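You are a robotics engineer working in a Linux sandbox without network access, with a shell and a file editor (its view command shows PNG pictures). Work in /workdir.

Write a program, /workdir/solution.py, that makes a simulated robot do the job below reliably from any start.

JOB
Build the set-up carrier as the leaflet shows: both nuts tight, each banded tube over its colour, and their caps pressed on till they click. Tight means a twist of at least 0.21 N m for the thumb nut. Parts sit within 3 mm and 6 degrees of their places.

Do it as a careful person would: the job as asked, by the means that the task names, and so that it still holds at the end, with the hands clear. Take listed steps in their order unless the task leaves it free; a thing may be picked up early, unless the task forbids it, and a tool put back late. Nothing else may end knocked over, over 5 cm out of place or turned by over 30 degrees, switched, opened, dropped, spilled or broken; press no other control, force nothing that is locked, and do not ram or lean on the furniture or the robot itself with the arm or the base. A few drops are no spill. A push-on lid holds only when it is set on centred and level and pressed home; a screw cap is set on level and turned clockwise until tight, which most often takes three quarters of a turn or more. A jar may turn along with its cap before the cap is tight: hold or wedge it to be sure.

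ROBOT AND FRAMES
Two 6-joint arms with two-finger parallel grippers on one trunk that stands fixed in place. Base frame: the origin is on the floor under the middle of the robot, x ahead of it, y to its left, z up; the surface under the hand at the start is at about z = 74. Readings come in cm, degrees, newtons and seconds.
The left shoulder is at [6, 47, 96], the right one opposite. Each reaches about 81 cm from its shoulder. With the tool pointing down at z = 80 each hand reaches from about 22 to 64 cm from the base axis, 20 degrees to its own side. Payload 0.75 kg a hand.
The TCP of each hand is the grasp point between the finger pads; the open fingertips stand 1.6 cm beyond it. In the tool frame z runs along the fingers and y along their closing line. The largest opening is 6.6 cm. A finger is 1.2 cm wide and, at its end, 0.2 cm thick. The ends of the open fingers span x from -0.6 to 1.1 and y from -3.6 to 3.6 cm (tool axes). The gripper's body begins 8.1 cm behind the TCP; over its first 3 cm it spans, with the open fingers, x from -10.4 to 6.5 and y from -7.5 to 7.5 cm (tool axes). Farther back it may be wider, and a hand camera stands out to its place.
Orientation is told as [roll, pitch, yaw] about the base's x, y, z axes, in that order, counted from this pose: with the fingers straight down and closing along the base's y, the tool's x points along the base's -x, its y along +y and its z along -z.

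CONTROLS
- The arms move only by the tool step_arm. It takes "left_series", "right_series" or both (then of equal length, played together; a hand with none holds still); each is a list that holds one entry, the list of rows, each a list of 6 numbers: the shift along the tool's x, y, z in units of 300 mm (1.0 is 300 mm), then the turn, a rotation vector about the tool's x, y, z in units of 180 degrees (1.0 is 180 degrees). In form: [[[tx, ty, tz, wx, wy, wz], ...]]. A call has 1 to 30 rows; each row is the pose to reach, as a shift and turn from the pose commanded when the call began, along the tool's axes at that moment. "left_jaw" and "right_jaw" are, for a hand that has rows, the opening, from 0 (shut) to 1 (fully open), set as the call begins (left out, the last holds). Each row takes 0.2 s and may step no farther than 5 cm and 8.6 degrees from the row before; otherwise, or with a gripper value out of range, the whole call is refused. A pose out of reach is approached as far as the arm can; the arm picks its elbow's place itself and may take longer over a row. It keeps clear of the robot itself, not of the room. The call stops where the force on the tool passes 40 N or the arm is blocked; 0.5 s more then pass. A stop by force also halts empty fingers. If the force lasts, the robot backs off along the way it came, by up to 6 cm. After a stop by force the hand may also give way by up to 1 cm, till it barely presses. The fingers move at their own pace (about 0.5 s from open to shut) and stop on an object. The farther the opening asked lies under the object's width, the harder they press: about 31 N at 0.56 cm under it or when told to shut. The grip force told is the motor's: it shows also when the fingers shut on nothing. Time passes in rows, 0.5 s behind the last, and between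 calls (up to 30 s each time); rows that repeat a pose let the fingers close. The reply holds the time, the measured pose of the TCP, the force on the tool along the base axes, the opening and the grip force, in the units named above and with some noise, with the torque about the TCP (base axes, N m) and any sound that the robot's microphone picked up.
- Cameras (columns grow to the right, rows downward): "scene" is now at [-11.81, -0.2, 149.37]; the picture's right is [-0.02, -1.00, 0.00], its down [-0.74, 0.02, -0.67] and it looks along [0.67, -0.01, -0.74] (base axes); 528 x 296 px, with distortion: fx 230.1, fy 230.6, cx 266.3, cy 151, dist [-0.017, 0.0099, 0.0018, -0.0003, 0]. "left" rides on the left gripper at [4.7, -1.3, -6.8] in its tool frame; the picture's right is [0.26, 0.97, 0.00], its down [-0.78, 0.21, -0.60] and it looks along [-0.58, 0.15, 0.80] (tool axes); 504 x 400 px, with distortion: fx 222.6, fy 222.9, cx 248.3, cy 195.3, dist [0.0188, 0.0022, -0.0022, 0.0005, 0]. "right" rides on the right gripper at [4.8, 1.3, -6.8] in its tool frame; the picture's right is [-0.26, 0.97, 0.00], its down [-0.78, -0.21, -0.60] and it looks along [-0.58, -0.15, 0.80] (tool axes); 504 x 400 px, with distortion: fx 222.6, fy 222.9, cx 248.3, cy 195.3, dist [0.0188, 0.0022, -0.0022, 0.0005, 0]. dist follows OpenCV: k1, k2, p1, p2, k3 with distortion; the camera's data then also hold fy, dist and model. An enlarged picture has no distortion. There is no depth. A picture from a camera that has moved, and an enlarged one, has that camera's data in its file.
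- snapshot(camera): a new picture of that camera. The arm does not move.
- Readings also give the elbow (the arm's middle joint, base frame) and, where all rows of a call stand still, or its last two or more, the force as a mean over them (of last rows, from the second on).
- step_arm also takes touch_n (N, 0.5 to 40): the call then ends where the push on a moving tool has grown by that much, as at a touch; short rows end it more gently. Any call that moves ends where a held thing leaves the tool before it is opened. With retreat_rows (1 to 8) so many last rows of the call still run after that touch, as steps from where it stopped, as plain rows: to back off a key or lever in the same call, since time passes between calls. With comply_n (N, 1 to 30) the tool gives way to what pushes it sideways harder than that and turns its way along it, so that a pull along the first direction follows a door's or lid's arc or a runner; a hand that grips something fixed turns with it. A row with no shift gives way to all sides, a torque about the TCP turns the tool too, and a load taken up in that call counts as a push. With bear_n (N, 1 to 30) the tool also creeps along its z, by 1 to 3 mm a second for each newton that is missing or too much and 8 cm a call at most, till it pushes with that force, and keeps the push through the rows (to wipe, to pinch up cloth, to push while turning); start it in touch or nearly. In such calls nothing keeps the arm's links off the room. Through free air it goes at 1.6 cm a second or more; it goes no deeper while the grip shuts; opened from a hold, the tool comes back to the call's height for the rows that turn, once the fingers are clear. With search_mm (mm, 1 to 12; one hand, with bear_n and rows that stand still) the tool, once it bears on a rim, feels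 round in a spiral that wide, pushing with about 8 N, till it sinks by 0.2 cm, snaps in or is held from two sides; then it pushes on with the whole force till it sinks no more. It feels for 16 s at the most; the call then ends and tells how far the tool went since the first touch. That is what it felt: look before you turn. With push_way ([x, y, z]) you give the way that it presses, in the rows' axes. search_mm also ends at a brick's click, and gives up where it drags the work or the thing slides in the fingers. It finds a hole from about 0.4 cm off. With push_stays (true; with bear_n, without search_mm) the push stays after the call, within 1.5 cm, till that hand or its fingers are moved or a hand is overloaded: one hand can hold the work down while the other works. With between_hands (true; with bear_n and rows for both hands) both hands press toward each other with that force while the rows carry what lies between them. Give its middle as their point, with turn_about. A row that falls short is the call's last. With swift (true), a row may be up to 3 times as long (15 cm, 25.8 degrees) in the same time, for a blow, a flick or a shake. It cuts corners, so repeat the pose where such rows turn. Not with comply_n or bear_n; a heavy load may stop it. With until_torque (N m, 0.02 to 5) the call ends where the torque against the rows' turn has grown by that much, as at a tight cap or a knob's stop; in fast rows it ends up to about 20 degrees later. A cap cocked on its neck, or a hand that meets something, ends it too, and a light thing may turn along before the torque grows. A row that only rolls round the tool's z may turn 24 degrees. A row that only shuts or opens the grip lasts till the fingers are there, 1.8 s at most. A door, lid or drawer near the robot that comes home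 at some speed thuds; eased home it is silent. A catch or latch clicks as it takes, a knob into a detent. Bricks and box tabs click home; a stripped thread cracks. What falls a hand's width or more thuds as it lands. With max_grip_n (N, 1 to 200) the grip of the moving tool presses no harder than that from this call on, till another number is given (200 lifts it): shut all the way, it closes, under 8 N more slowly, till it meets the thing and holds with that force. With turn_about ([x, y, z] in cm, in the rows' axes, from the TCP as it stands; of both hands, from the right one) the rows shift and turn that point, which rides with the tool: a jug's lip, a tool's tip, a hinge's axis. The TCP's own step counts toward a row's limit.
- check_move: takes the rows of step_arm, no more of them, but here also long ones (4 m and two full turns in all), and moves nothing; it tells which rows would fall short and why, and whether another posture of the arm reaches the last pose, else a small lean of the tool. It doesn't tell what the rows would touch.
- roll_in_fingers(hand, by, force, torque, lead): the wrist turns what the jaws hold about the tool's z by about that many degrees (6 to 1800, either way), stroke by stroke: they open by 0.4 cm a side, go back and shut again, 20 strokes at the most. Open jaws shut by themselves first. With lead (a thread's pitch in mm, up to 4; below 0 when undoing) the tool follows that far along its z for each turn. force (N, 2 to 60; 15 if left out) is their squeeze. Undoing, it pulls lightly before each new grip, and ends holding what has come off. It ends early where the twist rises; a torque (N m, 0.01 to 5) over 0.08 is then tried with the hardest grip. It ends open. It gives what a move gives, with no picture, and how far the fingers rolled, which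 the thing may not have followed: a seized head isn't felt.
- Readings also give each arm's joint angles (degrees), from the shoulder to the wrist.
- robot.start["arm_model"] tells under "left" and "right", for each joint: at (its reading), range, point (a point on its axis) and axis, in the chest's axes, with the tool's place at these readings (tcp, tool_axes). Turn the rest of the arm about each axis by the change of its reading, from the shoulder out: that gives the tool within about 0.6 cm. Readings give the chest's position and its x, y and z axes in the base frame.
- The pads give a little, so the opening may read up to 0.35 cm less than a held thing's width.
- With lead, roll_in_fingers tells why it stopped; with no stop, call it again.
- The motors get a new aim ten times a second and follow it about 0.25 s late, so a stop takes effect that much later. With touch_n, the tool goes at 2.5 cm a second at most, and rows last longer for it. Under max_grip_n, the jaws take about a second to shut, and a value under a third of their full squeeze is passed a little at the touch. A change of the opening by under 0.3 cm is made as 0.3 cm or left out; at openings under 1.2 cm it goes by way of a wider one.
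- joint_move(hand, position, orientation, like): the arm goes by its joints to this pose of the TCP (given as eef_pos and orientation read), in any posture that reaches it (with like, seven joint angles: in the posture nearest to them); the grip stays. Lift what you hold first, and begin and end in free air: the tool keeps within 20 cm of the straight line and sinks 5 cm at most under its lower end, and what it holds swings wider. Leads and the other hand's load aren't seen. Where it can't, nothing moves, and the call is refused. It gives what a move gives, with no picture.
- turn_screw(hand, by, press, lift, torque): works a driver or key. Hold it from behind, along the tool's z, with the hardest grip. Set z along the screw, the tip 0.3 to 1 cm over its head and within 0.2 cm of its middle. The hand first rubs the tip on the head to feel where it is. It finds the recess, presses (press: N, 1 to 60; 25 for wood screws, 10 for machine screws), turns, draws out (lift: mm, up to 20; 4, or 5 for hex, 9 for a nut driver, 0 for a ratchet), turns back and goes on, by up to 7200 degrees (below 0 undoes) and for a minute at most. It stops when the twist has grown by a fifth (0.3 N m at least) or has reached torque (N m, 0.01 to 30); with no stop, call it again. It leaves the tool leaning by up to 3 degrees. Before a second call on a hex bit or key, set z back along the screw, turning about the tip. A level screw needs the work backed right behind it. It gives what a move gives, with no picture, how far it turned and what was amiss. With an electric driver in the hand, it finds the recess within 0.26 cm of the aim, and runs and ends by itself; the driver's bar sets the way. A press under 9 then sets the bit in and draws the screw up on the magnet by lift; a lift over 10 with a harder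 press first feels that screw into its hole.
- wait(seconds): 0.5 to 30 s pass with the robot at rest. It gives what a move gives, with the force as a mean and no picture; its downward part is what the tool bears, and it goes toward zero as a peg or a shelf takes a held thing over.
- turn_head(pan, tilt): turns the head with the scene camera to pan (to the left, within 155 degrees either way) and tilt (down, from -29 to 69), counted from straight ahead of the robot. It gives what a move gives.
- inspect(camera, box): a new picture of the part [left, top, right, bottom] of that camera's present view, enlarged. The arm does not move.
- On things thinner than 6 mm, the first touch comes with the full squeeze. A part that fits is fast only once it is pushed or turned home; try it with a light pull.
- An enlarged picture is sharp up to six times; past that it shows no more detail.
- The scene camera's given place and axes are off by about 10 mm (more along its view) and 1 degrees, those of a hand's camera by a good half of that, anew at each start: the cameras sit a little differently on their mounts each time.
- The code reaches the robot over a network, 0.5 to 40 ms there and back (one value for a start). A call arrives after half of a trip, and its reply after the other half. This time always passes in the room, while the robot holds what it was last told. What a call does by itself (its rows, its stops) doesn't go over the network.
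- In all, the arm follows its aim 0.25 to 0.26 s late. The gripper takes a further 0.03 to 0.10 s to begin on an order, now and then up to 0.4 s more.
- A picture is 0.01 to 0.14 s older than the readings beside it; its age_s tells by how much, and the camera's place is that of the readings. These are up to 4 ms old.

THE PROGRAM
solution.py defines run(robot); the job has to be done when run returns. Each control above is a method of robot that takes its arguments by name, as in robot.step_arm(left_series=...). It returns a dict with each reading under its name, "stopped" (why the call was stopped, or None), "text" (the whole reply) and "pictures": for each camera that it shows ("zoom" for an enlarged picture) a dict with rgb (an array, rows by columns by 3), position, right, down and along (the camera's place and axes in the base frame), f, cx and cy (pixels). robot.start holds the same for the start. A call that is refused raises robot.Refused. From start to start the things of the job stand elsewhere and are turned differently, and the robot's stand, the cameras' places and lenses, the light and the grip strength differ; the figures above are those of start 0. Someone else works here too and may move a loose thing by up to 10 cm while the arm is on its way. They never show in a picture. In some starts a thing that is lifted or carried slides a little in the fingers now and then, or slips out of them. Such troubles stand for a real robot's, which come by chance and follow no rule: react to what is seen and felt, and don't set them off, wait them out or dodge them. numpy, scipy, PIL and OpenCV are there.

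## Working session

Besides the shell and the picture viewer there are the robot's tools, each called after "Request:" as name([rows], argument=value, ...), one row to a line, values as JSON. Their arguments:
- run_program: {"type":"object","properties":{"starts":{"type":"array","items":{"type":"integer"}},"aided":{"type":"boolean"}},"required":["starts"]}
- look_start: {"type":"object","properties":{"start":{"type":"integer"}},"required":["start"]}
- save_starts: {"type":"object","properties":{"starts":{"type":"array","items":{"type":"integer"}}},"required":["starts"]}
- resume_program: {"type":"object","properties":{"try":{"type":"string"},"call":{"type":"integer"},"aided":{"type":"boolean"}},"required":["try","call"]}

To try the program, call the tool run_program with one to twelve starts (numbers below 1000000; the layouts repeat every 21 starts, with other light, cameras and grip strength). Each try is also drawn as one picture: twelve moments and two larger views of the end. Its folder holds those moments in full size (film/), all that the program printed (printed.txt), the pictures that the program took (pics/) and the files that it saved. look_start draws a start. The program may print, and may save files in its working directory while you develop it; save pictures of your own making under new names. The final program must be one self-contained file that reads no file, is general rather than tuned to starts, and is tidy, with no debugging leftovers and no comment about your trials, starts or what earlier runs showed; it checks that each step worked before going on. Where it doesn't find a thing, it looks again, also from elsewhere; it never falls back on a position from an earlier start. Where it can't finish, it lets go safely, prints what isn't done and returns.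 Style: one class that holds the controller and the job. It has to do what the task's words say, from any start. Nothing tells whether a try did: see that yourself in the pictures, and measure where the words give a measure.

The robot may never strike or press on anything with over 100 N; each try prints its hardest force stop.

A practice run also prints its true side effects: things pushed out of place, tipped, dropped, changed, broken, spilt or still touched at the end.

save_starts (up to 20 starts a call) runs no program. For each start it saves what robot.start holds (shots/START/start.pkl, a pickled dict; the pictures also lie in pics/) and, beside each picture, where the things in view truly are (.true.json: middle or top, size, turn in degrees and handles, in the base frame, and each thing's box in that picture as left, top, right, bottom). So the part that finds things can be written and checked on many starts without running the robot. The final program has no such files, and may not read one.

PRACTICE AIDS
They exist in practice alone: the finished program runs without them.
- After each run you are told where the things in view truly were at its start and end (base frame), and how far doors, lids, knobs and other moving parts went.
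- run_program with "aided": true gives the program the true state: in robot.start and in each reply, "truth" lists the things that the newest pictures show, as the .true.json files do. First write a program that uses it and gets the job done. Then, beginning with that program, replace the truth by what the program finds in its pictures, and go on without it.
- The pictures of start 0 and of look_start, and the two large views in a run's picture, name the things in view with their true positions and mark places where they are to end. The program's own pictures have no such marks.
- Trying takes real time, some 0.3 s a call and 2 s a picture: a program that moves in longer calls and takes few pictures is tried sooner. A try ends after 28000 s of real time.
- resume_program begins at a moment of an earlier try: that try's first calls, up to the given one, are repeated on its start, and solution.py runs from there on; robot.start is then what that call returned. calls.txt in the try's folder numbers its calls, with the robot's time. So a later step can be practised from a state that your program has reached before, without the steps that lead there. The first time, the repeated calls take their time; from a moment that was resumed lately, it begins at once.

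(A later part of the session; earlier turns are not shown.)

```bash
cd /workdir && ls && wc -l src/* && cat src/a_head.py
```

```text
__pycache__
dev
ed.py
lay.py
mk.sh
mont.py
pics
rp.py
runs
shots
solution.py
src
start0
v
  444 src/a_head.py
  423 src/b_core.py
  202 src/c_parts.py
  269 src/d_grasp.py
  208 src/e_job.py
    9 src/x1.py
   22 src/x2.py
   15 src/x3.py
   14 src/x4.py
   17 src/x5.py
   17 src/x6.py
   20 src/x7.py
   13 src/x8.py
   12 src/x9.py
   98 src/z_dev.py
 1783 total
"""Builds the set-up carrier: cups, keeper plate, thumb nuts, tubes, caps.

Lengths are in cm and poses are 4 x 4 matrices. The working frame lies on the kit
board under the middle of the carrier: x away from the robot, y to the left, z up.
Every picture is matched to the kit's edges, which keeps each arm's calibration up
to date, and every part is measured where it lies, in the fingers and in its place.
"""
from functools import partial
from types import SimpleNamespace as Bag

import cv2
import numpy as np
from scipy.optimize import linear_sum_assignment
from scipy.spatial import ConvexHull
from scipy.spatial.transform import Rotation

DEG = np.pi / 180
X, Y, Z = np.eye(3)
DOWN = np.diag([-1.0, 1.0, -1.0])
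JOINTS = [0, 1, 3, 4, 5, 6]
STIFFNESS = np.array([200, 240, 210, 100, 110, 25]) * 100.0
UPPER_ARM, FOREARM, HAND, ELBOW_KINK = 30.59, 30.0, 20.0, 11.31 * DEG

BOARD_HEIGHT, TABLE, BED = 74.9, -0.9, 1.8
PLATE_SEAT, NUT_SEAT, TUBE_SEAT, CAP_SEAT = 2.65, 3.25, 2.6, 12.6
BOARD = (-21.5, 11.5, -35.0, 35.0)
PINS = (9.3, 3.1, -3.1, -9.3)
STUDS = (15.5, -15.5)
HOLDERS = ((-1.5, -23.5), (-1.5, -30.5), (6.5, -23.5), (6.5, -30.5))
PLATE_REST = (-13.5, 0.0, 1.4)
PLATE_SIZE = (-2.8, 2.8, -17.0, 17.0, 0.0, 0.6)

# Round parts: a stack of drums (radius, foot, top), further rings (radius, height, weight),
# the drum that stands for a taper and shows no edges, and the roughness of the outline.
SHAPES = {
    "cup": Bag(drums=((2.5, 0, 0.6), (2.0, 0.6, 5.3), (1.8, 5.3, 5.5)),
               rings=((1.3, 5.3, 1), (1.5, 5.5, 0.3), (1.8, 5.5, 0.3)), taper=2, rough=0.0),
    "nut": Bag(drums=((1.44, 0.3, 1.6),), rings=((0.43, 1.6, 1),), taper=None, rough=0.08),
    "cap": Bag(drums=((1.4, 0, 0.2), (1.33, 0.2, 1.28), (1.22, 1.28, 1.4)), rings=(), taper=None, rough=0.0),
    "tube": Bag(drums=((1.245, 0, 5.75), (1.255, 5.75, 8.25), (1.1, 8.25, 9.7), (0.95, 9.7, 11.0)),
                rings=((0.85, 11.0, 1),), taper=2, rough=0.0),
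    "pin": Bag(drums=((0.7, 0, 0.5), (0.5, 0.5, 0.7)), rings=(), taper=None, rough=0.0),
    "stud": Bag(drums=((1.2, 0, 0.85), (0.4, 0.85, 3.12)), rings=(), taper=None, rough=0.0),
}

# How parts are held: heights of the pads' middle on the part, its width, and the tilt from which it rights itself.
HOLDS = {
    "cup": Bag(levels=(3.8, 4.5), width=4.0, rock=12),
    "nut": Bag(levels=(1.0, 1.2, 1.4), width=2.9, rock=25),
    "cap": Bag(levels=(0.85, 1.05, 1.25), width=2.7, rock=25),
    "tube": Bag(levels=(7.2, 8.2), width=2.5, rock=0),
    "plate": Bag(width=5.6),
}
PAD = np.array([0.3, 0.0, 1.0])
LEANS = (-75, -60, -45, -30, -20, -10, 0, 8, 16, 23, 29, 34, 39, 46, 54, 64, 75)

# Cross-sections of a finger in the tool frame: z, x from, x to, outwards from, outwards to.
FINGER = ((1.5, -0.13, 0.86, 0.0, 0.17), (-3.4, -1.9, 1.85, 0.48, 2.35),
          (-5.3, -2.7, 3.0, 0.65, 2.8), (-8.1, -2.7, 2.9, 0.65, 2.8))


def unit(v):
    return v / (np.linalg.norm(v, axis=-1, keepdims=True) + 1e-12)


def length(v):
    return float(np.linalg.norm(v))


def ramp(v, low, high):
    return np.clip((v - low) / (high - low), 0, 1)


def turn(w):
    return cv2.Rodrigues(np.asarray(w, float))[0]


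def frame(place=(0, 0, 0), axes=np.eye(3)):
    pose = np.eye(4)
    pose[:3, :3], pose[:3, 3] = axes, place
    return pose


def inverse(pose):
    return frame(-pose[:3, :3].T @ pose[:3, 3], pose[:3, :3].T)


def apply(pose, points):
    return np.asarray(points) @ pose[:3, :3].T + pose[:3, 3]


def shifted(pose, by):
    return frame(pose[:3, 3] + by, pose[:3, :3])


def nudged(pose, twist):
    return frame(pose[:3, 3] + twist[:3], turn(twist[3:]) @ pose[:3, :3])


def gap(to, start):
    """The shift and rotation vector that lead from one pose to another."""
    return np.r_[to[:3, 3] - start[:3, 3], Rotation.from_matrix(to[:3, :3] @ start[:3, :3].T).as_rotvec()]


def squared(axes):
    u, _, vt = np.linalg.svd(axes)
    return u @ vt


def tilt(pose):
    return float(np.arccos(np.clip(pose[2, 2], -1, 1))) / DEG


def upright(axis):
    """The smallest rotation that takes z to the given axis."""
    hinge = np.cross(Z, axis)
    return turn((unit(hinge) if length(hinge) > 1e-6 else X) * np.arctan2(length(hinge), axis[2]))


def leaning(yaw, lean):
    """Tool axes with the fingers leaning out along the yaw, both in degrees."""
    return turn(Z * yaw * DEG) @ turn(-Y * lean * DEG) @ DOWN


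def firmness(axes, place, angle):
    """Information matrix of a pose, from its spreads (cm, degrees) along the given axes."""
    both = np.kron(np.eye(2), axes)
    return both @ np.diag(np.r_[np.ones(3) * place, np.ones(3) * angle * DEG] ** -2.0) @ both.T


def ground(x, y):
    return np.where((x > BOARD[0]) & (x < BOARD[1]) & (np.abs(y) < BOARD[3]), 0.0, TABLE)


def height(kind):
    return SHAPES[kind].drums[-1][2]


def middle(part):
    return apply(part.pose, Z * (0.3 if part.kind == "plate" else height(part.kind) / 2))


# Edge samples are rows of: point (3), step to the next sample (3), weight, roughness.

def line(a, b, weight=1.0, step=0.4):
    a, b = np.array(a, float), np.array(b, float)
    n = max(2, int(length(b - a) / step))
    rows = np.zeros((n, 8))
    rows[:, :3], rows[:, 3:6], rows[:, 6] = a + np.outer((np.arange(n) + 0.5) / n, b - a), (b - a) / n, weight
    return rows


def ring(x, y, z, radius, rough=0.0, weight=1.0):
    n = int(16 + 16 * radius)
    a = np.arange(n) * 2 * np.pi / n
    c, s = radius * np.cos(a), radius * np.sin(a)
    rows = np.zeros((n, 8))
    rows[:, 0], rows[:, 1], rows[:, 2] = x + c, y + s, z
    rows[:, 3], rows[:, 4], rows[:, 6], rows[:, 7] = -s * 2 * np.pi / n, c * 2 * np.pi / n, weight, rough
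    return rows


def oblong(x0, x1, y0, y1, z, eye=None):
    """A level outline. Seen from an eye, the rims over visible walls count less."""
    walls = [False] * 4 if eye is None else [eye[1] < y0, eye[0] > x1, eye[1] > y1, eye[0] < x0]
    corners = [(x0, y0, z), (x1, y0, z), (x1, y1, z), (x0, y1, z), (x0, y0, z)]
    return np.vstack([line(corners[i], corners[i + 1], 0.2 if walls[i] else 1.0) for i in range(4)])


def moved(pose, rows):
    return np.c_[apply(pose, rows[:, :3]), rows[:, 3:6] @ pose[:3, :3].T, rows[:, 6:]]


def part_edges(kind, pose, eye):
    eye = apply(inverse(pose), eye)
    if kind == "plate":
        rows = [oblong(-2.78, 2.78, -16.98, 16.98, 0.6, eye)]
        rows += [ring(0, y, 0.6, 2.07) for y in PINS] + [ring(0, y, 0.6, 0.47) for y in STUDS]
        return moved(pose, np.vstack(rows))
    shape = SHAPES[kind]
    rows = [ring(0, 0, z, r, weight=weight) for r, z, weight in shape.rings]
    for i, (r, z0, z1) in enumerate(shape.drums):
        if i == shape.taper:
            continue
        if i == 0 or r > shape.drums[i - 1][0] + 0.05:
            rows.append(ring(0, 0, z0, r, shape.rough))
        rows.append(ring(0, 0, z1, r, shape.rough))
        if z1 - z0 > 0.3 and length(eye[:2]) > r:
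            for side in (1, -1):
                a = np.arctan2(eye[1], eye[0]) + side * np.arccos(r / length(eye[:2]))
                foot = r * np.array([np.cos(a), np.sin(a), 0])
                rows.append(line(foot + z0 * Z, foot + z1 * Z, step=0.25))
                rows[-1][:, 7] = shape.rough
    rows = np.vstack(rows)
    if kind == "tube":  # Its thin rim shows the inner edge on the near side and the outer edge on the far side.
        rows = rows[(rows[:, 2] < 11) | ((np.hypot(*rows[:, :2].T) < 0.9) == (rows[:, :2] @ unit(eye[:2]) > 0.1))]
    return moved(pose, rows)


def filling(kind):
    """Points that fill an upright part, from its centre."""
    radius = max(SHAPES[kind].drums, key=lambda drum: drum[2] - drum[1])[0]
    return np.vstack([ring(0, 0, z * height(kind), r * radius)[::k, :3]
                      for z in (-0.4, 0, 0.4) for r, k in ((0.9, 3), (0.5, 5))])


def finger_edges(opening):
    rows = []
    for side in (1, -1):
        near, far, back, outer, inner = (
            np.array([x, side * (opening / 2 + out), z]) for x, out, z in (
                (0.864, -0.01, 1.46), (-0.129, -0.01, 1.427), (0.864, 0.16, 1.46),
                (1.649, 1.939, -2.5), (-2.447, 0.638, -5.0)))
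        rows += [line(near, far, step=0.08)[2:-2], line(back, outer, step=0.2)[1:], line(far, inner, step=0.3)[1:]]
    return np.vstack(rows)


# Solids are drums (radius, foot, top) or convex bodies (planes), each in a frame of its own.

def block(x0, x1, y0, y1, z0, z1, pose=np.eye(4)):
    planes = np.c_[np.vstack([-np.eye(3), np.eye(3)]), [x0, y0, z0, -x1, -y1, -z1]]
    corners = apply(pose, [(x, y, z) for x in (x0, x1) for y in (y0, y1) for z in (z0, z1)])
    return Bag(into=inverse(pose), planes=planes, drum=None, low=corners.min(0), high=corners.max(0))


def part_solids(kind, pose):
    if kind == "plate":
        return [Bag(holes=True, **vars(block(*PLATE_SIZE, pose)))]
    solids = [block(-r, r, -r, r, z0, z1, pose) for r, z0, z1 in SHAPES[kind].drums]
    for solid in solids:
        solid.drum, solid.planes = -solid.planes[0, 3], solid.planes[[2, 5]]
    return solids


def finger_corners(opening, side):
    return np.array([[(x, side * (opening / 2 + out), z) for x in (x0, x1) for out in (u0, u1)]
                     for z, x0, x1, u0, u1 in FINGER])


def finger_solids(tool, opening):
    solids = []
    for side in (1, -1):
        corners = finger_corners(opening, side)
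        for piece, margin in ((corners[:2], 0.1), (corners[1:], 0.2)):
            planes = np.unique(ConvexHull(piece.reshape(-1, 3)).equations.round(5), axis=0)
            solids.append(Bag(into=inverse(tool), planes=planes - [0, 0, 0, margin], drum=None))
    return solids


def hand_balls(opening, sign):
    """Balls (x, y, z, radius) that cover the hand in the tool frame."""
    balls = [(5.3, -1.4 * sign, -7.5, 1.9), (0, 0, -13, 3.8), (0, 0, -17, 3.8), (0, 0, -20, 3.8)]
    balls += [(x, y, -9.4, 1.7) for x in (-1.8, 0, 1.8) for y in np.linspace(-6.4, 6.4, 8)]
    balls += [(x, y, z, 1.9) for x in (-7.5, -10.5) for y in (-1, 1) for z in (-11.3, -13.5)]
    for side in (1, -1):
        corners = finger_corners(opening, side)
        for i, n in enumerate((7, 2, 2)):
            for t in np.arange(n) / n:
                level = corners[i] * (1 - t) + corners[i + 1] * t
                balls += [(*p, 0.13 - 0.03 * p[2]) for p in np.vstack([level, (level[:2] + level[2:]) / 2])]
    return np.array(balls)


def pierced(solids, points, eye, beyond=False, inset=0.03):
    """Whether the lines from the points to the eye, or on beyond the points, cross a solid."""
    hit = np.zeros(len(points), bool)
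    for solid in solids:
        p = apply(solid.into, points)
        d = apply(solid.into, eye) - p
        rate = d @ solid.planes[:, :3].T + 1e-12
        t = -(p @ solid.planes[:, :3].T + solid.planes[:, 3] + inset) / rate
        enter = np.maximum(np.where(rate < 0, t, -9).max(1), -9 if beyond else 0)
        leave = np.minimum(np.where(rate > 0, t, 9).min(1), 1)
        if solid.drum:
            a, b = (d[:, :2] ** 2).sum(1) + 1e-12, (p[:, :2] * d[:, :2]).sum(1)
            root = np.sqrt(np.maximum(b * b - a * ((p[:, :2] ** 2).sum(1) - (solid.drum - inset) ** 2), 0))
            enter, leave = np.maximum(enter, (-b - root) / a), np.minimum(leave, (root - b) / a)
        if hasattr(solid, "holes"):
            ends = np.stack([p + d * enter[:, None], p + d * leave[:, None]])
            leave[(np.hypot(ends[..., :1], ends[..., 1:2] - PINS) < 2.04).all(0).any(1)] = -99
        hit |= enter < leave
    return hit


def distance(solids, points, most=6.0):
    least = np.full(points.shape[:-1], most)
    x, y, z = np.moveaxis(points, -1, 0).copy()
    for solid in solids:
        low, high = solid.low - most, solid.high + most
        near = (x > low[0]) & (x < high[0]) & (y > low[1]) & (y < high[1]) & (z < high[2])
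        p = apply(solid.into, points[near])
        out = solid.planes[:, :3] @ p.T + solid.planes[:, 3:]
        if solid.drum:
            out = np.vstack([out, np.hypot(p[:, 0], p[:, 1]) - solid.drum])
        least[near] = np.minimum(least[near], np.linalg.norm(np.maximum(out, 0), axis=0) + np.minimum(out.max(0), 0))
    return least


# Pictures.

def make_view(picture):
    rgb = cv2.GaussianBlur(picture["rgb"].astype(np.float32), (0, 0), 0.7)
    r, g, b = np.moveaxis(rgb, 2, 0)
    axes = squared(np.stack([picture[k] for k in ("right", "down", "along")], 1))
    return Bag(rgb=rgb, layers=np.dstack([(r + g + b) / 3, 1.5 * (r - g), 1.5 * (b - (r + g) / 2)]),
               pose=frame(picture["position"], axes), size=np.array(rgb.shape[1::-1]),
               focal=np.array([picture["f"], picture.get("fy", picture["f"])]),
               centre=np.array([picture["cx"], picture["cy"]]),
               dist=np.array(picture.get("dist", np.zeros(5)), float), fingers=[], tints={}, balance=np.ones(3))


def project(view, points):
    """Pixels of points, and whether they are in the picture."""
    c = (points - view.pose[:3, 3]) @ view.pose[:3, :3]
    depth = np.maximum(c[..., 2], 0.5)
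    x, y = c[..., 0] / depth, c[..., 1] / depth
    k1, k2, p1, p2 = view.dist[:4]
    r = np.minimum(x * x + y * y, 4)
    g = 1 + k1 * r + k2 * r * r
    uv = np.stack([x * g + 2 * p1 * x * y + p2 * (r + 2 * x * x),
                   y * g + 2 * p2 * x * y + p1 * (r + 2 * y * y)], -1) * view.focal + view.centre
    return uv, (c[..., 2] > 1.5) & (r < 4) & ((uv > 3) & (uv < view.size - 4)).all(-1)


def pixels(image, uv):
    u, v = np.moveaxis(np.rint(uv).astype(int), -1, 0)
    return image[np.clip(v, 0, image.shape[0] - 1), np.clip(u, 0, image.shape[1] - 1)]


def tint(view, kind):
    """How well each pixel has the colour of this kind of part, from 0 to 1."""
    if kind not in view.tints:
        r, g, b = np.moveaxis(view.rgb * view.balance, 2, 0)
        hue = (g - b) / np.maximum(r - b, 1)
        if kind == "cap":
            share = ramp((r - g) / (r + 20), 0.2, 0.34) * ramp(hue, 0.34, 0.22)
        elif kind == "tube":
            share = ramp(np.maximum(r, b) / np.median(g), 0.65, 0.4)
        else:
            share = ramp((r - b) / (r + 15), 0.3, 0.48) * ramp(hue, 0.35, 0.5)
        if kind == "nut":
            v, u = np.indices(r.shape)
            rays = np.dstack([(np.dstack([u, v]) - view.centre) / view.focal, np.ones(r.shape)]) @ view.pose[:3, :3].T
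            x, y, _ = np.moveaxis(view.pose[:3, 3] - rays * view.pose[2, 3] / np.minimum(rays[..., 2:], -0.01), 2, 0)
            board = (x > BOARD[0] + 0.3) & (x < BOARD[1] - 0.3) & (np.abs(y) < BOARD[3] - 0.3)
            yellow = np.minimum(r - b, view.rgb[..., 0] - view.rgb[..., 2])
            share = np.maximum(share, board * ramp(view.rgb[..., :2].min(2), 205, 230) * ramp(yellow, 14, 26))
        view.tints[kind] = share.astype(np.float32)
    return view.tints[kind]


def silhouette(view, kind, pose, grow=0.0):
    mask = np.zeros(view.size[::-1], np.uint8)
    for r, z0, z1 in SHAPES[kind].drums:
        points = apply(pose, np.vstack([ring(0, 0, z, r + grow)[:, :3] for z in (z0 - grow, z1 + grow)]))
        uv, inside = project(view, points)
        if inside.any():
            cv2.fillConvexPoly(mask, cv2.convexHull(np.rint(np.clip(uv, -3000, 3000)).astype(np.int32)), 1)
    return mask > 0


def match_edges(view, rows, span, pivot, layers=None):
    """Seeks an edge across each sample. Gives the Jacobian for a twist about the pivot,
    the offsets and their tolerance in pixels, the samples' weights and the edges' clearness."""
    uv, inside = project(view, rows[:, :3])
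    rows, uv = rows[inside], uv[inside]
    if not len(rows):
        return np.zeros((0, 10))
    along = project(view, rows[:, :3] + 0.05 * rows[:, 3:6])[0] - uv
    weight = rows[:, 6] * np.minimum(np.linalg.norm(along, axis=1) * 4, 1.5)
    normal = unit(along)[:, ::-1] * [1, -1]
    pace = 0.5 if span < 7 else 1.0
    t = np.arange(-span - 1, span + 1.01, pace)
    grid = (uv[:, None] + normal[:, None] * t[:, None]).astype(np.float32)
    profile = np.atleast_3d(cv2.remap(view.layers if layers is None else layers, grid, None, cv2.INTER_CUBIC,
                                      borderMode=cv2.BORDER_REPLICATE))
    slope = np.linalg.norm(profile[:, 2:] - profile[:, :-2], axis=2) / (2 * pace)
    before, here, after, t = slope[:, :-2], slope[:, 1:-1], slope[:, 2:], t[2:-2]
    peak = here * ((here >= before) & (here > after))
    best = np.arange(len(rows)), (np.sqrt(peak) * np.exp(-(t / span) ** 2)).argmax(1)
    offset = t[best[1]] + 0.5 * pace * np.clip(
        (before - after)[best] / np.minimum((before - 2 * here + after)[best], -1e-6), -1, 1)
    c = (rows[:, :3] - view.pose[:3, 3]) @ view.pose[:3, :3]
    scale = view.focal[0] / c[:, 2]
    pull = np.c_[normal, -(normal * c[:, :2]).sum(1) / c[:, 2]] * scale[:, None] @ view.pose[:3, :3].T
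    return np.c_[pull, np.cross(rows[:, :3] - pivot, pull), offset, 0.3 * span + rows[:, 7] * scale,
                 weight, ramp(peak[best], 1.5, 5.5)]


def solve_edges(matches, prior, pull):
    """The robust twist that lays the samples on their edges, given a prior that pulls by a twist."""
    jac, (offset, tolerance, weight, clear) = matches[:, :6], matches[:, 6:].T
    twist = np.zeros(6)
    for loose in (2.5, 1.5, 1, 1):
        miss = (offset - jac @ twist) / tolerance
        w = weight * clear / (1 + (miss / loose) ** 2) ** 2 / (1.5 * tolerance) ** 2
        info = jac.T @ (jac * w[:, None])
        twist = np.linalg.solve(info + prior, jac.T @ (w * offset) + prior @ pull)
    found = float((weight * clear * np.exp(-0.5 * miss ** 2)).sum())
    return Bag(twist=twist, info=info, found=found, sought=float(weight.sum()), share=found / (weight.sum() + 3))


# Arms.

def chain(arm, q):
    """The tool's pose and its Jacobian at these joint angles."""
    pose, axes, points = np.eye(4), np.zeros((6, 3)), np.zeros((6, 3))
    for i in range(6):
        axes[i], points[i] = pose[:3, :3] @ arm.axes[i], apply(pose, arm.points[i])
        r = turn(arm.axes[i] * (q[i] - arm.zero[i]))
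        pose = pose @ frame(arm.points[i] - r @ arm.points[i], r)
    pose = pose @ arm.tool
    return pose, np.vstack([np.cross(axes, pose[:3, 3] - points).T, axes.T])


def lag(q, way=0.0):
    """How far joints that came this way rest beyond their command, by sag and friction."""
    reach = UPPER_ARM * np.sin(q[1] + ELBOW_KINK) + FOREARM * np.sin(q[1] + q[2])
    sag, friction = [0, 0.0265 * reach, 0.012 * reach, 0, 0.25, 0], [0.22, 0.0155 * reach, 0.3, 0.08, 0.1, 0.15]
    return (np.array(sag) - np.array(friction) * way) * DEG


def polish(arm, pose, q):
    for _ in range(3):
        now, jac = chain(arm, q)
        jac[3:] *= HAND
        q = q + np.linalg.solve(jac.T @ jac + 0.05 * np.eye(6), jac.T @ (gap(pose, now) * np.repeat([1, HAND], 3)))
    return q


def angles(arm, pose):
    """Joint angles that bring the tool to a pose of the base frame, or as near as the arm reaches."""
    wrist = pose[:3, 3] - HAND * pose[:3, 2] - arm.points[1]
    d = np.clip(length(wrist), 10, UPPER_ARM + FOREARM - 0.06)
    pose = shifted(pose, unit(wrist) * (d - length(wrist)))
    rise = np.arcsin(unit(wrist)[2]) + np.arccos((UPPER_ARM ** 2 + d * d - FOREARM ** 2) / (2 * UPPER_ARM * d))
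    bend = np.arccos((d * d - UPPER_ARM ** 2 - FOREARM ** 2) / (2 * UPPER_ARM * FOREARM))
    heading = np.arctan2(wrist[1], wrist[0])
    forearm = turn(Z * heading) @ turn(Y * (np.pi / 2 - rise + bend))
    twist, pitch, roll = Rotation.from_matrix(forearm.T @ pose[:3, :3]).as_euler("ZYZ")
    q = np.array([heading, np.pi / 2 - rise - ELBOW_KINK, bend + ELBOW_KINK, twist, pitch, roll])
    return polish(arm, pose, q * [-arm.sign, 1, 1, -arm.sign, 1, -arm.sign])
```

```bash
cd /workdir && cat src/b_core.py
```

```text
class CarrierBuilder:
    """The controller for both arms and the job."""

    def __init__(self, robot):
        self.robot = robot
        self.reading = robot.start
        self.clicked = False
        self.random = np.random.RandomState(0)
        self.board = np.eye(4)
        self.head_fix = np.eye(4)
        self.balance = {}
        self.plate = Bag(kind="plate", pose=frame(PLATE_REST), place="rest")
        self.tubes = [Bag(kind="tube", pose=frame((x, y, 0)), place="holder") for x, y in HOLDERS]
        self.parts = [self.plate] + self.tubes
        self.left, self.right = self.arms = [self.make_arm("left", 1), self.make_arm("right", -1)]

    # ---- Readings and calibration

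    def make_arm(self, name, sign):
        """An arm's state holds its joint offsets, its camera's mounting error and the board's shift."""
        start = self.robot.start
        model, chest = start["arm_model"][name], frame(start["chest position"], np.array(start["chest axes"]).T)
        axes = squared(chest[:3, :3] @ np.array(model["tool_axes"]).T)
        spread = np.r_[np.array([1.5, 0.8, 0.8, 3, 1.5, 2]) * DEG, [0.6] * 3, [0.6 * DEG] * 3, 1.8, 1.5, 0.4]
        arm = Bag(name=name, sign=sign, zero=np.array(model["at"])[JOINTS] * DEG,
                  limits=np.array(model["range"])[JOINTS] * DEG, points=apply(chest, model["point"])[JOINTS],
                  axes=unit(np.array(model["axis"])[JOINTS] @ chest[:3, :3].T),
                  tool=frame(apply(chest, model["tcp"]), axes), state=np.zeros(15), cov=np.diag(spread ** 2),
                  mount=inverse(frame(start[name + "_eef_pos"], axes)) @ make_view(start["pictures"][name]).pose,
                  moves=0, held=None, grip=None, parked=False)
        self.read_arm(arm)
        arm.command, arm.seen_at = arm.q - lag(arm.q), arm.q
        return arm

    def read_arm(self, arm):
        def value(key):
            return np.array(self.reading[f"{arm.name}_{key}"])
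        pose = frame(value("eef_pos"), Rotation.from_euler("xyz", value("orientation") * DEG).as_matrix() @ DOWN)
        arm.q = polish(arm, pose, value("joint angles")[JOINTS] * DEG)
        arm.opening, arm.force, arm.torque = float(value("opening")), value("wrist_force"), value("wrist_torque")

    def call(self, control, **arguments):
        reply = getattr(self.robot, control)(**arguments)
        if "left_eef_pos" in reply:
            self.reading = reply
            self.clicked |= any(sound in reply["text"].partition("heard")[2] for sound in ("snap", "click"))
            for arm in self.arms:
                self.read_arm(arm)
                if arm.held:
                    arm.held.pose = self.tool(arm) @ arm.grip
        return reply

    def tool(self, arm, q=None, state=None):
        """Where the tool truly is at these readings."""
        state = arm.state if state is None else state
        return shifted(inverse(self.board) @ chain(arm, (arm.q if q is None else q) + state[:6])[0], state[12:])

    def camera(self, arm, q, state):
        return self.tool(arm, q, state) @ nudged(arm.mount, state[6:12])

    def joints(self, arm, pose):
        """The readings at which the tool truly has this pose."""
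        return angles(arm, self.board @ shifted(pose, -arm.state[12:])) - arm.state[:6]

    def shoulder(self, arm):
        return apply(inverse(self.board), arm.points[1]) + arm.state[12:]

    def heading(self, arm, point):
        way = np.asarray(point) - self.shoulder(arm)
        return np.arctan2(way[1], way[0]) / DEG

    def stretch(self, arm, pose):
        return length(pose[:3, 3] - HAND * pose[:3, 2] - self.shoulder(arm))

    @staticmethod
    def learn(arm, effect, info, twist):
        """Kalman update from a fit that has moved a pose, which depends on the state, by a twist."""
        spread = effect @ arm.cov @ effect.T
        arm.state = arm.state + arm.cov @ effect.T @ np.linalg.solve(spread, twist)
        arm.cov = np.linalg.inv(np.linalg.inv(arm.cov) + effect.T @ info @ effect)

    def fit_camera(self, sights, guess, cov, tries=1):
        """Finds the pose of a camera, common to all the sights (view, edges from an eye)."""
        prior = np.linalg.inv(cov)

        def descend(pose, spans, edges):
            for span in spans:
                for view, _ in sights:
                    view.pose = pose
                matches = np.vstack([match_edges(view, rows, span, pose[:3, 3])
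                                     for (view, _), rows in zip(sights, edges)])
                matches[:, :6] *= -1
                fit = solve_edges(matches, prior, gap(guess, pose))
                pose = fit.pose = nudged(pose, fit.twist)
            miss = gap(pose, guess)
            fit.score = fit.found - 0.25 * fit.sought - 0.3 * miss @ prior @ miss
            return fit

        best = guess
        if tries > 1:
            coarse = [model(guess[:3, 3])[::3] * [1, 1, 1, 3, 3, 3, 1, 1] for _, model in sights]
            fits = [descend(nudged(guess, min(i, 1) * np.linalg.cholesky(cov) @ self.random.randn(6)),
                            (18, 12, 8, 5, 3), coarse) for i in range(tries)]
            top = max(fits, key=lambda f: f.score)
            for _ in range(min(tries, 30)):
                scatter = np.linalg.cholesky(np.linalg.inv(top.info / (4 * top.found + 1) + prior))
                fit = descend(nudged(top.pose, scatter @ self.random.randn(6)), (7, 5, 4, 3), coarse)
                top = max(top, fit, key=lambda f: f.score)
            best = top.pose
        return descend(best, (6, 4, 3, 2, 2), [model(best[:3, 3]) for _, model in sights])

    def fixed_solids(self):
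        solids = [block(*BOARD, TABLE - 5, 0), block(-3.6, 3.6, -17.5, 17.5, 0, BED)]
        solids += [block(x - 1.8, x + 1.8, y - 1.8, y + 1.8, 0, 2.2) for x, y in HOLDERS]
        solids += [block(-17.6, -9.4, y - 0.5, y + 0.5, 0, 1.4) for y in (12.4, -12.4)]
        for kind, places in (("pin", PINS), ("stud", STUDS)):
            solids += [s for y in places for s in part_solids(kind, frame((0, y, BED)))]
        return solids

    def solids(self, *but):
        return self.fixed_solids() + [s for part in self.parts if not any(part is other for other in but)
                                      for s in part_solids(part.kind, part.pose)]

    def landmarks(self, view, eye):
        """The edges of the fixed kit that can be seen from an eye."""
        rows = [oblong(-21.42, 11.45, -34.94, 34.94, 0, eye), oblong(-20.91, -19.3, -7.5, 7.5, 0.02),
                line((3.57, -17.5, BED), (3.57, 17.5, BED)), line((-2.81, -16.5, BED), (-2.81, 16.5, BED))]
        for side in (1, -1):
            end = side * 17.47
            rows += [line((-3.5, end, BED), (3.5, end, BED), 1 if side * eye[1] < 17.5 else 0.2),
                     line((-3.5, side * 16.5, BED), (-2.9, side * 16.5, BED))]
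            rows += [line((-3.63, y + side * 2.02, 0.6), (-3.63, y + side * 2.02, 1.5)) for y in PINS]
        rows += [oblong(x - 1.77, x + 1.77, y - 1.77, y + 1.77, 2.2, eye) for x, y in HOLDERS]
        if self.plate.place != "set":
            rows += [part_edges("pin", frame((0, y, BED)), eye) for y in PINS]
        rows += [part_edges("stud", frame((0, y, BED)), eye) for y in STUDS]
        rows += [part_edges(p.kind, p.pose, eye) for p in self.parts
                 if (p.kind, p.place) in (("plate", "rest"), ("cup", "set"))]
        rows = np.vstack(rows)
        rows = rows[unit(rows[:, :3] - eye) @ view.pose[:3, 2] > 0.45]
        return rows[~pierced(self.solids() + view.fingers, rows[:, :3], eye, inset=0.05)]

    def set_balance(self, name, view):
        """White balance from the grey board."""
        x, y = np.mgrid[-18:11:1.0, -34:35:1.0].reshape(2, -1)
        points = np.c_[x, y, 0 * x]
        uv, inside = project(view, points)
        uv = uv[inside][~pierced(self.solids() + view.fingers, points[inside], view.pose[:3, 3])]
        if len(uv) > 150:
            grey = pixels(view.rgb, uv) + 1
            self.balance[name] = np.array([0.96, 1, 1.05]) / np.median(grey / grey[:, 1:2], axis=0)
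        view.balance = self.balance.get(name, np.ones(3))

    def snap(self, arm):
        view = make_view(self.call("snapshot", camera=arm.name)["pictures"][arm.name])
        view.q, view.opening = arm.q, arm.opening
        return view

    def look(self, arm, view=None, tries=1):
        """A hand camera's picture, placed by the kit's edges; it also refines the arm's calibration."""
        view = view or self.snap(arm)
        drift = 0.02 + 0.06 * min(np.abs(view.q - arm.seen_at).max() / (20 * DEG), 1)
        arm.cov[:6, :6] += np.diag((drift * DEG * np.array([0.5, 0.7, 0.7, 1, 1, 1])) ** 2)
        arm.seen_at = view.q
        view.pose = guess = self.camera(arm, view.q, arm.state)
        view.fingers = finger_solids(self.tool(arm, view.q), view.opening)
        effect = np.stack([gap(self.camera(arm, view.q, arm.state + 1e-4 * e), guess) / 1e-4 for e in np.eye(15)], 1)
        cov, sights = effect @ arm.cov @ effect.T, [(view, lambda eye: self.landmarks(view, eye))]
        fit = self.fit_camera(sights, guess, cov, tries)
        if fit.share < 0.5 and fit.sought > 200:
            wide = self.fit_camera(sights, guess, 25 * cov, 20)
            if wide.share > max(fit.share + 0.15, 0.55):
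                fit, arm.cov = wide, 25 * arm.cov
        if fit.share > 0.35:
            self.learn(arm, effect, fit.info, gap(fit.pose, guess))
        view.fit, view.pose, view.tool = fit, self.camera(arm, view.q, arm.state), self.tool(arm, view.q)
        view.fingers = finger_solids(view.tool, view.opening)
        self.set_balance(arm.name, view)
        return view

    def calibrate(self, arm):
        """Finds the camera's mounting from the fingers, then the joints' offsets from the kit."""
        views = []
        for x, y, z, swing, lean, jaw in ((-11, 7, 19, 20, 5, 6.6), (-7, 14, 18, -35, 12, 6.6), (-14, 16, 19, 45, 0, 3),
                                          (-16, 4, 16, 0, 25, 4.5), (-6, 6, 16, 10, 20, 6.6)):
            place = np.array([x, y * arm.sign, z], float)
            self.travel(arm, self.within_reach(arm, place, self.heading(arm, place) + swing * arm.sign, lean), jaw)
            views.append(self.snap(arm))
        sights = [(view, lambda eye, view=view: finger_edges(view.opening)) for view in views]
        fit = self.fit_camera(sights, arm.mount, arm.cov[6:12, 6:12], 60)
        self.learn(arm, np.eye(15)[6:12], fit.info / 4, gap(fit.pose, arm.mount))
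        state, cov = arm.state, arm.cov
        for first in range(len(views)):
            arm.state, arm.cov = state.copy(), cov.copy()
            shares = [self.look(arm, view, 20 if i else 200).fit.share
                      for i, view in enumerate(views[first:] + views[:first])]
            if fit.share > 0.5 and sorted(shares)[1] > 0.45:
                return
        raise RuntimeError(f"the {arm.name} hand's camera does not make out the kit")

    # ---- Moving

    def play(self, arm, commands, jaw=None, **options):
        """Sends commanded joint angles as rows; tells whether they all ran."""
        for first in range(0, len(commands), 30):
            back = inverse(chain(arm, arm.command)[0])
            rows = [gap(back @ chain(arm, c)[0], np.eye(4)) / np.repeat([30, np.pi], 3)
                    for c in commands[first:first + 30]]
            options[arm.name + "_series"] = [np.array(rows).tolist()]
            if jaw is not None:
                options[arm.name + "_jaw"] = float(np.clip(jaw / 6.6, 0, 1))
            stopped = self.call("step_arm", **options)["stopped"]
            arm.command = commands[first:first + 30][-1]
            if stopped or np.abs(arm.q - lag(arm.q) - arm.command).max() > 12 * DEG:
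                arm.command, arm.moves = arm.q - lag(arm.q), 0
                return False
        return True

    def follow(self, arm, waypoints, pace=3.0, jaw=None, rest=0, free=True, spin=6.0, **options):
        """Leads the joints through waypoints, commanding each ahead by its sag and friction."""
        arm.parked = False
        commands, q, way = [], arm.q, np.zeros(6)
        for goal in waypoints:
            stages = [chain(arm, q + (goal - q) * t)[0] for t in np.linspace(0, 1, 5)]
            steps = np.array([gap(b, a) for a, b in zip(stages, stages[1:])]).reshape(4, 2, 3)
            n = int(4 * (np.linalg.norm(steps, axis=2) / [pace, spin * DEG]).max()) + 1
            way = np.clip((goal - q) / (0.06 * DEG), -1, 1)
            commands += [stage - lag(stage, way) for stage in np.linspace(q, goal, n + 1)[1:]]
            q = goal
        first = gap(chain(arm, commands[0])[0], chain(arm, arm.command)[0])
        n = int(max(length(first[:3]) / 4.5, length(first[3:]) / (7.5 * DEG))) + 1
        commands = [arm.command + (commands[0] - arm.command) * i / n for i in range(1, n)] + commands
        done = self.play(arm, commands + commands[-1:] * rest, jaw, **options)
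        if done and free:
            arm.moves += 1
            arm.command = arm.command + max(0.35, 1 / arm.moves) * np.abs(way) * (arm.q - q)
        return done

    def glide(self, arm, pose, pace=1.5, **options):
        """Moves the tool along a straight line."""
        start = self.tool(arm)
        way = gap(pose, start)
        n = int(length(way[:3]) / (0.95 * pace)) + 1
        return self.follow(arm, [self.joints(arm, nudged(start, way * (i + 1) / n)) for i in range(n)], pace, **options)

    def settle(self, arm, pose, point=(0, 0, 1), across=0.1, along=0.15, angle=1.0, rounds=10):
        """Corrects until a point that rides with the tool is where the pose puts it."""
        for i in range(rounds + 1):
            now = self.tool(arm)
            miss, twist = apply(pose, point) - apply(now, point), gap(pose, now)[3:]
            slack = 1 + 0.1 * i
            if length(miss[:2]) < across * slack and abs(miss[2]) < along * slack and length(twist) < angle * DEG * slack:
                return True
            if i == rounds:
                break
            if length(twist) > 0.8 * angle * DEG:
                goal = self.joints(arm, pose)
            else:
                jac = np.stack([apply(self.tool(arm, arm.q + 1e-4 * e), point) - apply(now, point)
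                                for e in np.eye(6)[:3]], 1) / 1e-4
                goal = arm.q + np.r_[np.linalg.solve(jac.T @ jac + np.eye(3), jac.T @ miss), 0, 0, 0]
            self.follow(arm, [goal])
        return False

    def set_jaw(self, arm, opening, rows=4, **options):
        self.play(arm, [arm.command] * rows, opening, **options)

    def press(self, arm, point, force=31):
        """Bears straight down at a point of the tool, through the joints' give, up to a click or that force."""
        pose, jac = chain(arm, arm.q)
        give = -(jac[2] + np.cross(jac[3:].T, pose[:3, :3] @ point)[:, 2]) / STIFFNESS
        rest, start = arm.command, apply(pose, point)
        for push in range(4, force + 9, 4):
            if not self.play(arm, [rest + give * (push - 2)] + [rest + give * push] * 2):
                return
            stray = length((apply(chain(arm, arm.q)[0], point) - start)[:2])
            if self.clicked or arm.force[2] > force or stray > 0.45:
                break
        self.play(arm, [rest + give * push * share for share in (0.75, 0.5, 0.25, 0)])

    @staticmethod
    def clearance(arm, poses, opening, solids, load=None):
        """The room that each ball of the hand, and of its load, has at each of the poses."""
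        balls, poses = hand_balls(opening, arm.sign), np.asarray(poses)
        if load is not None:
            balls = np.vstack([balls, load])
        points = balls[:, :3] @ poses[:, :3, :3].transpose(0, 2, 1) + poses[:, None, :3, 3]
        leaflet = 17 + 0.25 * points[..., 2] - points[..., 0] + np.maximum(np.abs(points[..., 1]) - 26, 0)
        return np.minimum(distance(solids, points), np.minimum(leaflet, points[..., 2] - TABLE)) - balls[:, 3]

    @staticmethod
    def load(arm):
        if not arm.held:
            return None
        if arm.held.kind == "plate":
            points = [(x, y, 0) for x in (-2.8, 0, 2.8) for y in np.linspace(-17, 17, 24)]
        else:
            r, top = max(SHAPES[arm.held.kind].drums)[0], height(arm.held.kind)
            points = np.vstack([ring(0, 0, z, r)[::4, :3] for z in np.linspace(0, top, int(top / 1.5) + 2)])
        return np.c_[apply(arm.grip, points), np.zeros(len(points))]

    def reaches(self, arm, pose, limit=59.6):
        if not 16 < self.stretch(arm, pose) < limit:
            return False
        q = self.joints(arm, pose)
        return bool((q > arm.limits[:, 0] + 5 * DEG).all() and (q < arm.limits[:, 1] - 5 * DEG).all()
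                    and q[4] > 15 * DEG and abs(q[3]) < 85 * DEG)

    def within_reach(self, arm, place, yaw, lean):
        return self.drawn_in(arm, frame(place, leaning(yaw, lean)))

    def drawn_in(self, arm, pose):
        """The pose, brought back towards the shoulder as far as the reach demands."""
        back = unit((self.shoulder(arm) - pose[:3, 3]) * [1, 1, 0])
        while self.stretch(arm, pose) > 60:
            pose = shifted(pose, 0.25 * back)
        return pose

    def travel(self, arm, pose, jaw=None):
        """Goes to a pose over the lowest way that is clear, with the other arm out of the way."""
        self.park(self.left if arm is self.right else self.right)
        self.cross(arm, pose, jaw)

    def cross(self, arm, pose, jaw=None):
        start, solids, load = self.tool(arm), self.solids(arm.held), self.load(arm)
        opening = max(arm.opening, jaw or 0)
        need = min(1.8, self.clearance(arm, [start, pose], opening, solids, load).min() - 0.1)
        if length(start[:2, 3] - pose[:2, 3]) > 4:
            need = max(need, 1.2)
        for level in np.arange(min(start[2, 3], pose[2, 3], 33), 34, 1.5):
            ends = [self.drawn_in(arm, shifted(p, Z * (level - p[2, 3]))) if level > p[2, 3] else p
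                    for p in (start, pose)]
            a, b = (self.joints(arm, p) for p in ends)
            passed = [self.tool(arm, a + (b - a) * t) for t in np.linspace(0, 1, 30)]
            if self.clearance(arm, passed, opening, solids, load).min() > need:
                break
        legs = [[self.joints(arm, nudged(p, gap(to, p) * t)) for t in np.linspace(0, 1, int(abs(to - p)[2, 3] / 2) + 2)[1:]]
                if to is not p else [] for p, to in ((start, ends[0]), (ends[1], pose))]
        if not self.follow(arm, legs[0] + [b] + legs[1], jaw=jaw, rest=1):
            return False
        if length(gap(pose, self.tool(arm))[:3]) > 0.8:
            self.follow(arm, [self.joints(arm, pose)])
        return True

    def park(self, arm):
        if not arm.parked:
            self.cross(arm, inverse(self.board) @ frame((28, 50 * arm.sign, 100), DOWN))
            arm.parked = True

    # ---- The head camera

    def head_view(self, points=None):
        """The head camera's picture, enlarged round the given points."""
        if points is None:
            self.scene = make_view(self.call("snapshot", camera="scene")["pictures"]["scene"])
            return self.scene
        uv = project(self.scene, apply(inverse(self.head_fix), points))[0]
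        half = np.maximum(np.ptp(uv, axis=0) / self.scene.size, 1 / 6).max() * self.scene.size / 2
        centre = np.clip((uv.min(0) + uv.max(0)) / 2, half, self.scene.size - half)
        box = np.clip(np.r_[centre - half, centre + half], 0, np.tile(self.scene.size, 2))
        view = make_view(self.call("inspect", camera="scene", box=[int(v) for v in box])["pictures"]["zoom"])
        view.given, view.pose = view.pose, self.head_fix @ view.pose
        return view

    def head_look(self, x0, x1, y0, y1, top=6):
        view = self.head_view(np.array([(x, y, z) for x in (x0, x1) for y in (y0, y1) for z in (TABLE, top)]))
        cov = np.diag(np.repeat([0.3, 0.15 * DEG], 3) ** 2)
        view.fit = self.fit_camera([(view, lambda eye: self.landmarks(view, eye))], view.pose, cov)
        view.pose = view.fit.pose
        self.set_balance("scene", view)
        return view

    def board_guesses(self, view):
        """Likely poses of the board, from the picture's edges as seen from above."""
        x, y = np.mgrid[5:100:0.5, -75:75:0.5]
        uv = project(view, np.dstack([x, y, np.full_like(x, BOARD_HEIGHT + BED)]))[0]
        above = cv2.remap(view.layers, uv.astype(np.float32), None, cv2.INTER_LINEAR, borderMode=cv2.BORDER_REPLICATE)
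        slopes = [np.minimum(np.linalg.norm(np.gradient(above, axis=i), axis=2), 12) for i in (0, 1)]
        eye = view.pose[:3, 3] - (52, 0, BOARD_HEIGHT)
        rows = self.landmarks(Bag(pose=frame(eye, view.pose[:3, :3]), fingers=[]), eye)
        guesses = []
        for yaw in np.arange(-30, 31, 2) * DEG:
            seen = moved(frame(axes=turn(Z * yaw)), rows)
            flat = eye + (seen[:, :3] - eye) * ((BED - eye[2]) / (seen[:, 2] - eye[2]))[:, None]
            low, score = flat[:, :2].min(0) - 1, 0
            cells = np.rint(2 * (flat[:, :2] - low)).astype(int)
            for i in (0, 1):
                stencil = np.zeros(cells.max(0) + 3, np.float32)
                np.add.at(stencil, tuple(cells.T), np.abs(seen[:, 4 - i]))
                stencil = cv2.GaussianBlur(stencil, (0, 0), 1) - cv2.GaussianBlur(stencil, (0, 0), 4)
                score = score + cv2.matchTemplate(slopes[i], stencil, cv2.TM_CCORR)
            i, j = np.unravel_index(score.argmax(), score.shape)
            guesses.append((score.max(), frame((x[i, j] - low[0], y[i, j] - low[1], BOARD_HEIGHT), turn(Z * yaw))))
        return [pose for _, pose in sorted(guesses, key=lambda g: -g[0])[:2]]

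    def find_board(self):
        for arm in self.arms:
            start = chain(arm, arm.q)[0]
            over = shifted(start, Z * max(0, 101 - start[2, 3]))
            self.follow(arm, [angles(arm, over), angles(arm, frame((28, 50 * arm.sign, 100), DOWN))], jaw=6.6)
            arm.parked = True
        corners = np.array([(x, y, 0) for x in (-26, 16) for y in (-40, 40)])
        for pan, dip in ((0, 52), (0, 45), (20, 52), (-20, 52)):
            self.call("turn_head", pan=pan, tilt=dip)
            self.call("wait", seconds=0.5)
            for guess in self.board_guesses(self.head_view()):
                self.head_fix = inverse(guess)
                view = self.head_view(corners)
                swing = np.eye(6)
                swing[:3, 3:] = np.cross(view.pose[:3, 3], np.eye(3))
                cov = swing @ np.diag(np.repeat([0.8, 1.2 * DEG], 3) ** 2) @ swing.T
                cov[:3, :3] += 2.5 ** 2 * np.outer(view.pose[:3, 2], view.pose[:3, 2])
                fit = self.fit_camera([(view, lambda eye: self.landmarks(view, eye))], view.pose, cov, 40)
                if fit.share > 0.5:
                    self.head_fix = fit.pose @ inverse(view.given)
                    board, eye = inverse(self.head_fix), view.given[:3, 3]
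                    place = eye + (board[:3, 3] - eye) * (eye[2] - BOARD_HEIGHT) / (eye[2] - board[2, 3])
                    reach = np.sqrt(length(board[:3, 3] - eye) ** 2 - (eye[2] - BOARD_HEIGHT) ** 2)
                    place[:2] = (place[:2] + eye[:2] + unit(place[:2] - eye[:2]) * reach) / 2
                    self.board = frame(place, turn(Z * np.arctan2(-board[0, 1], board[1, 1])))
                    return
        raise RuntimeError("the kit board is not to be seen")
```

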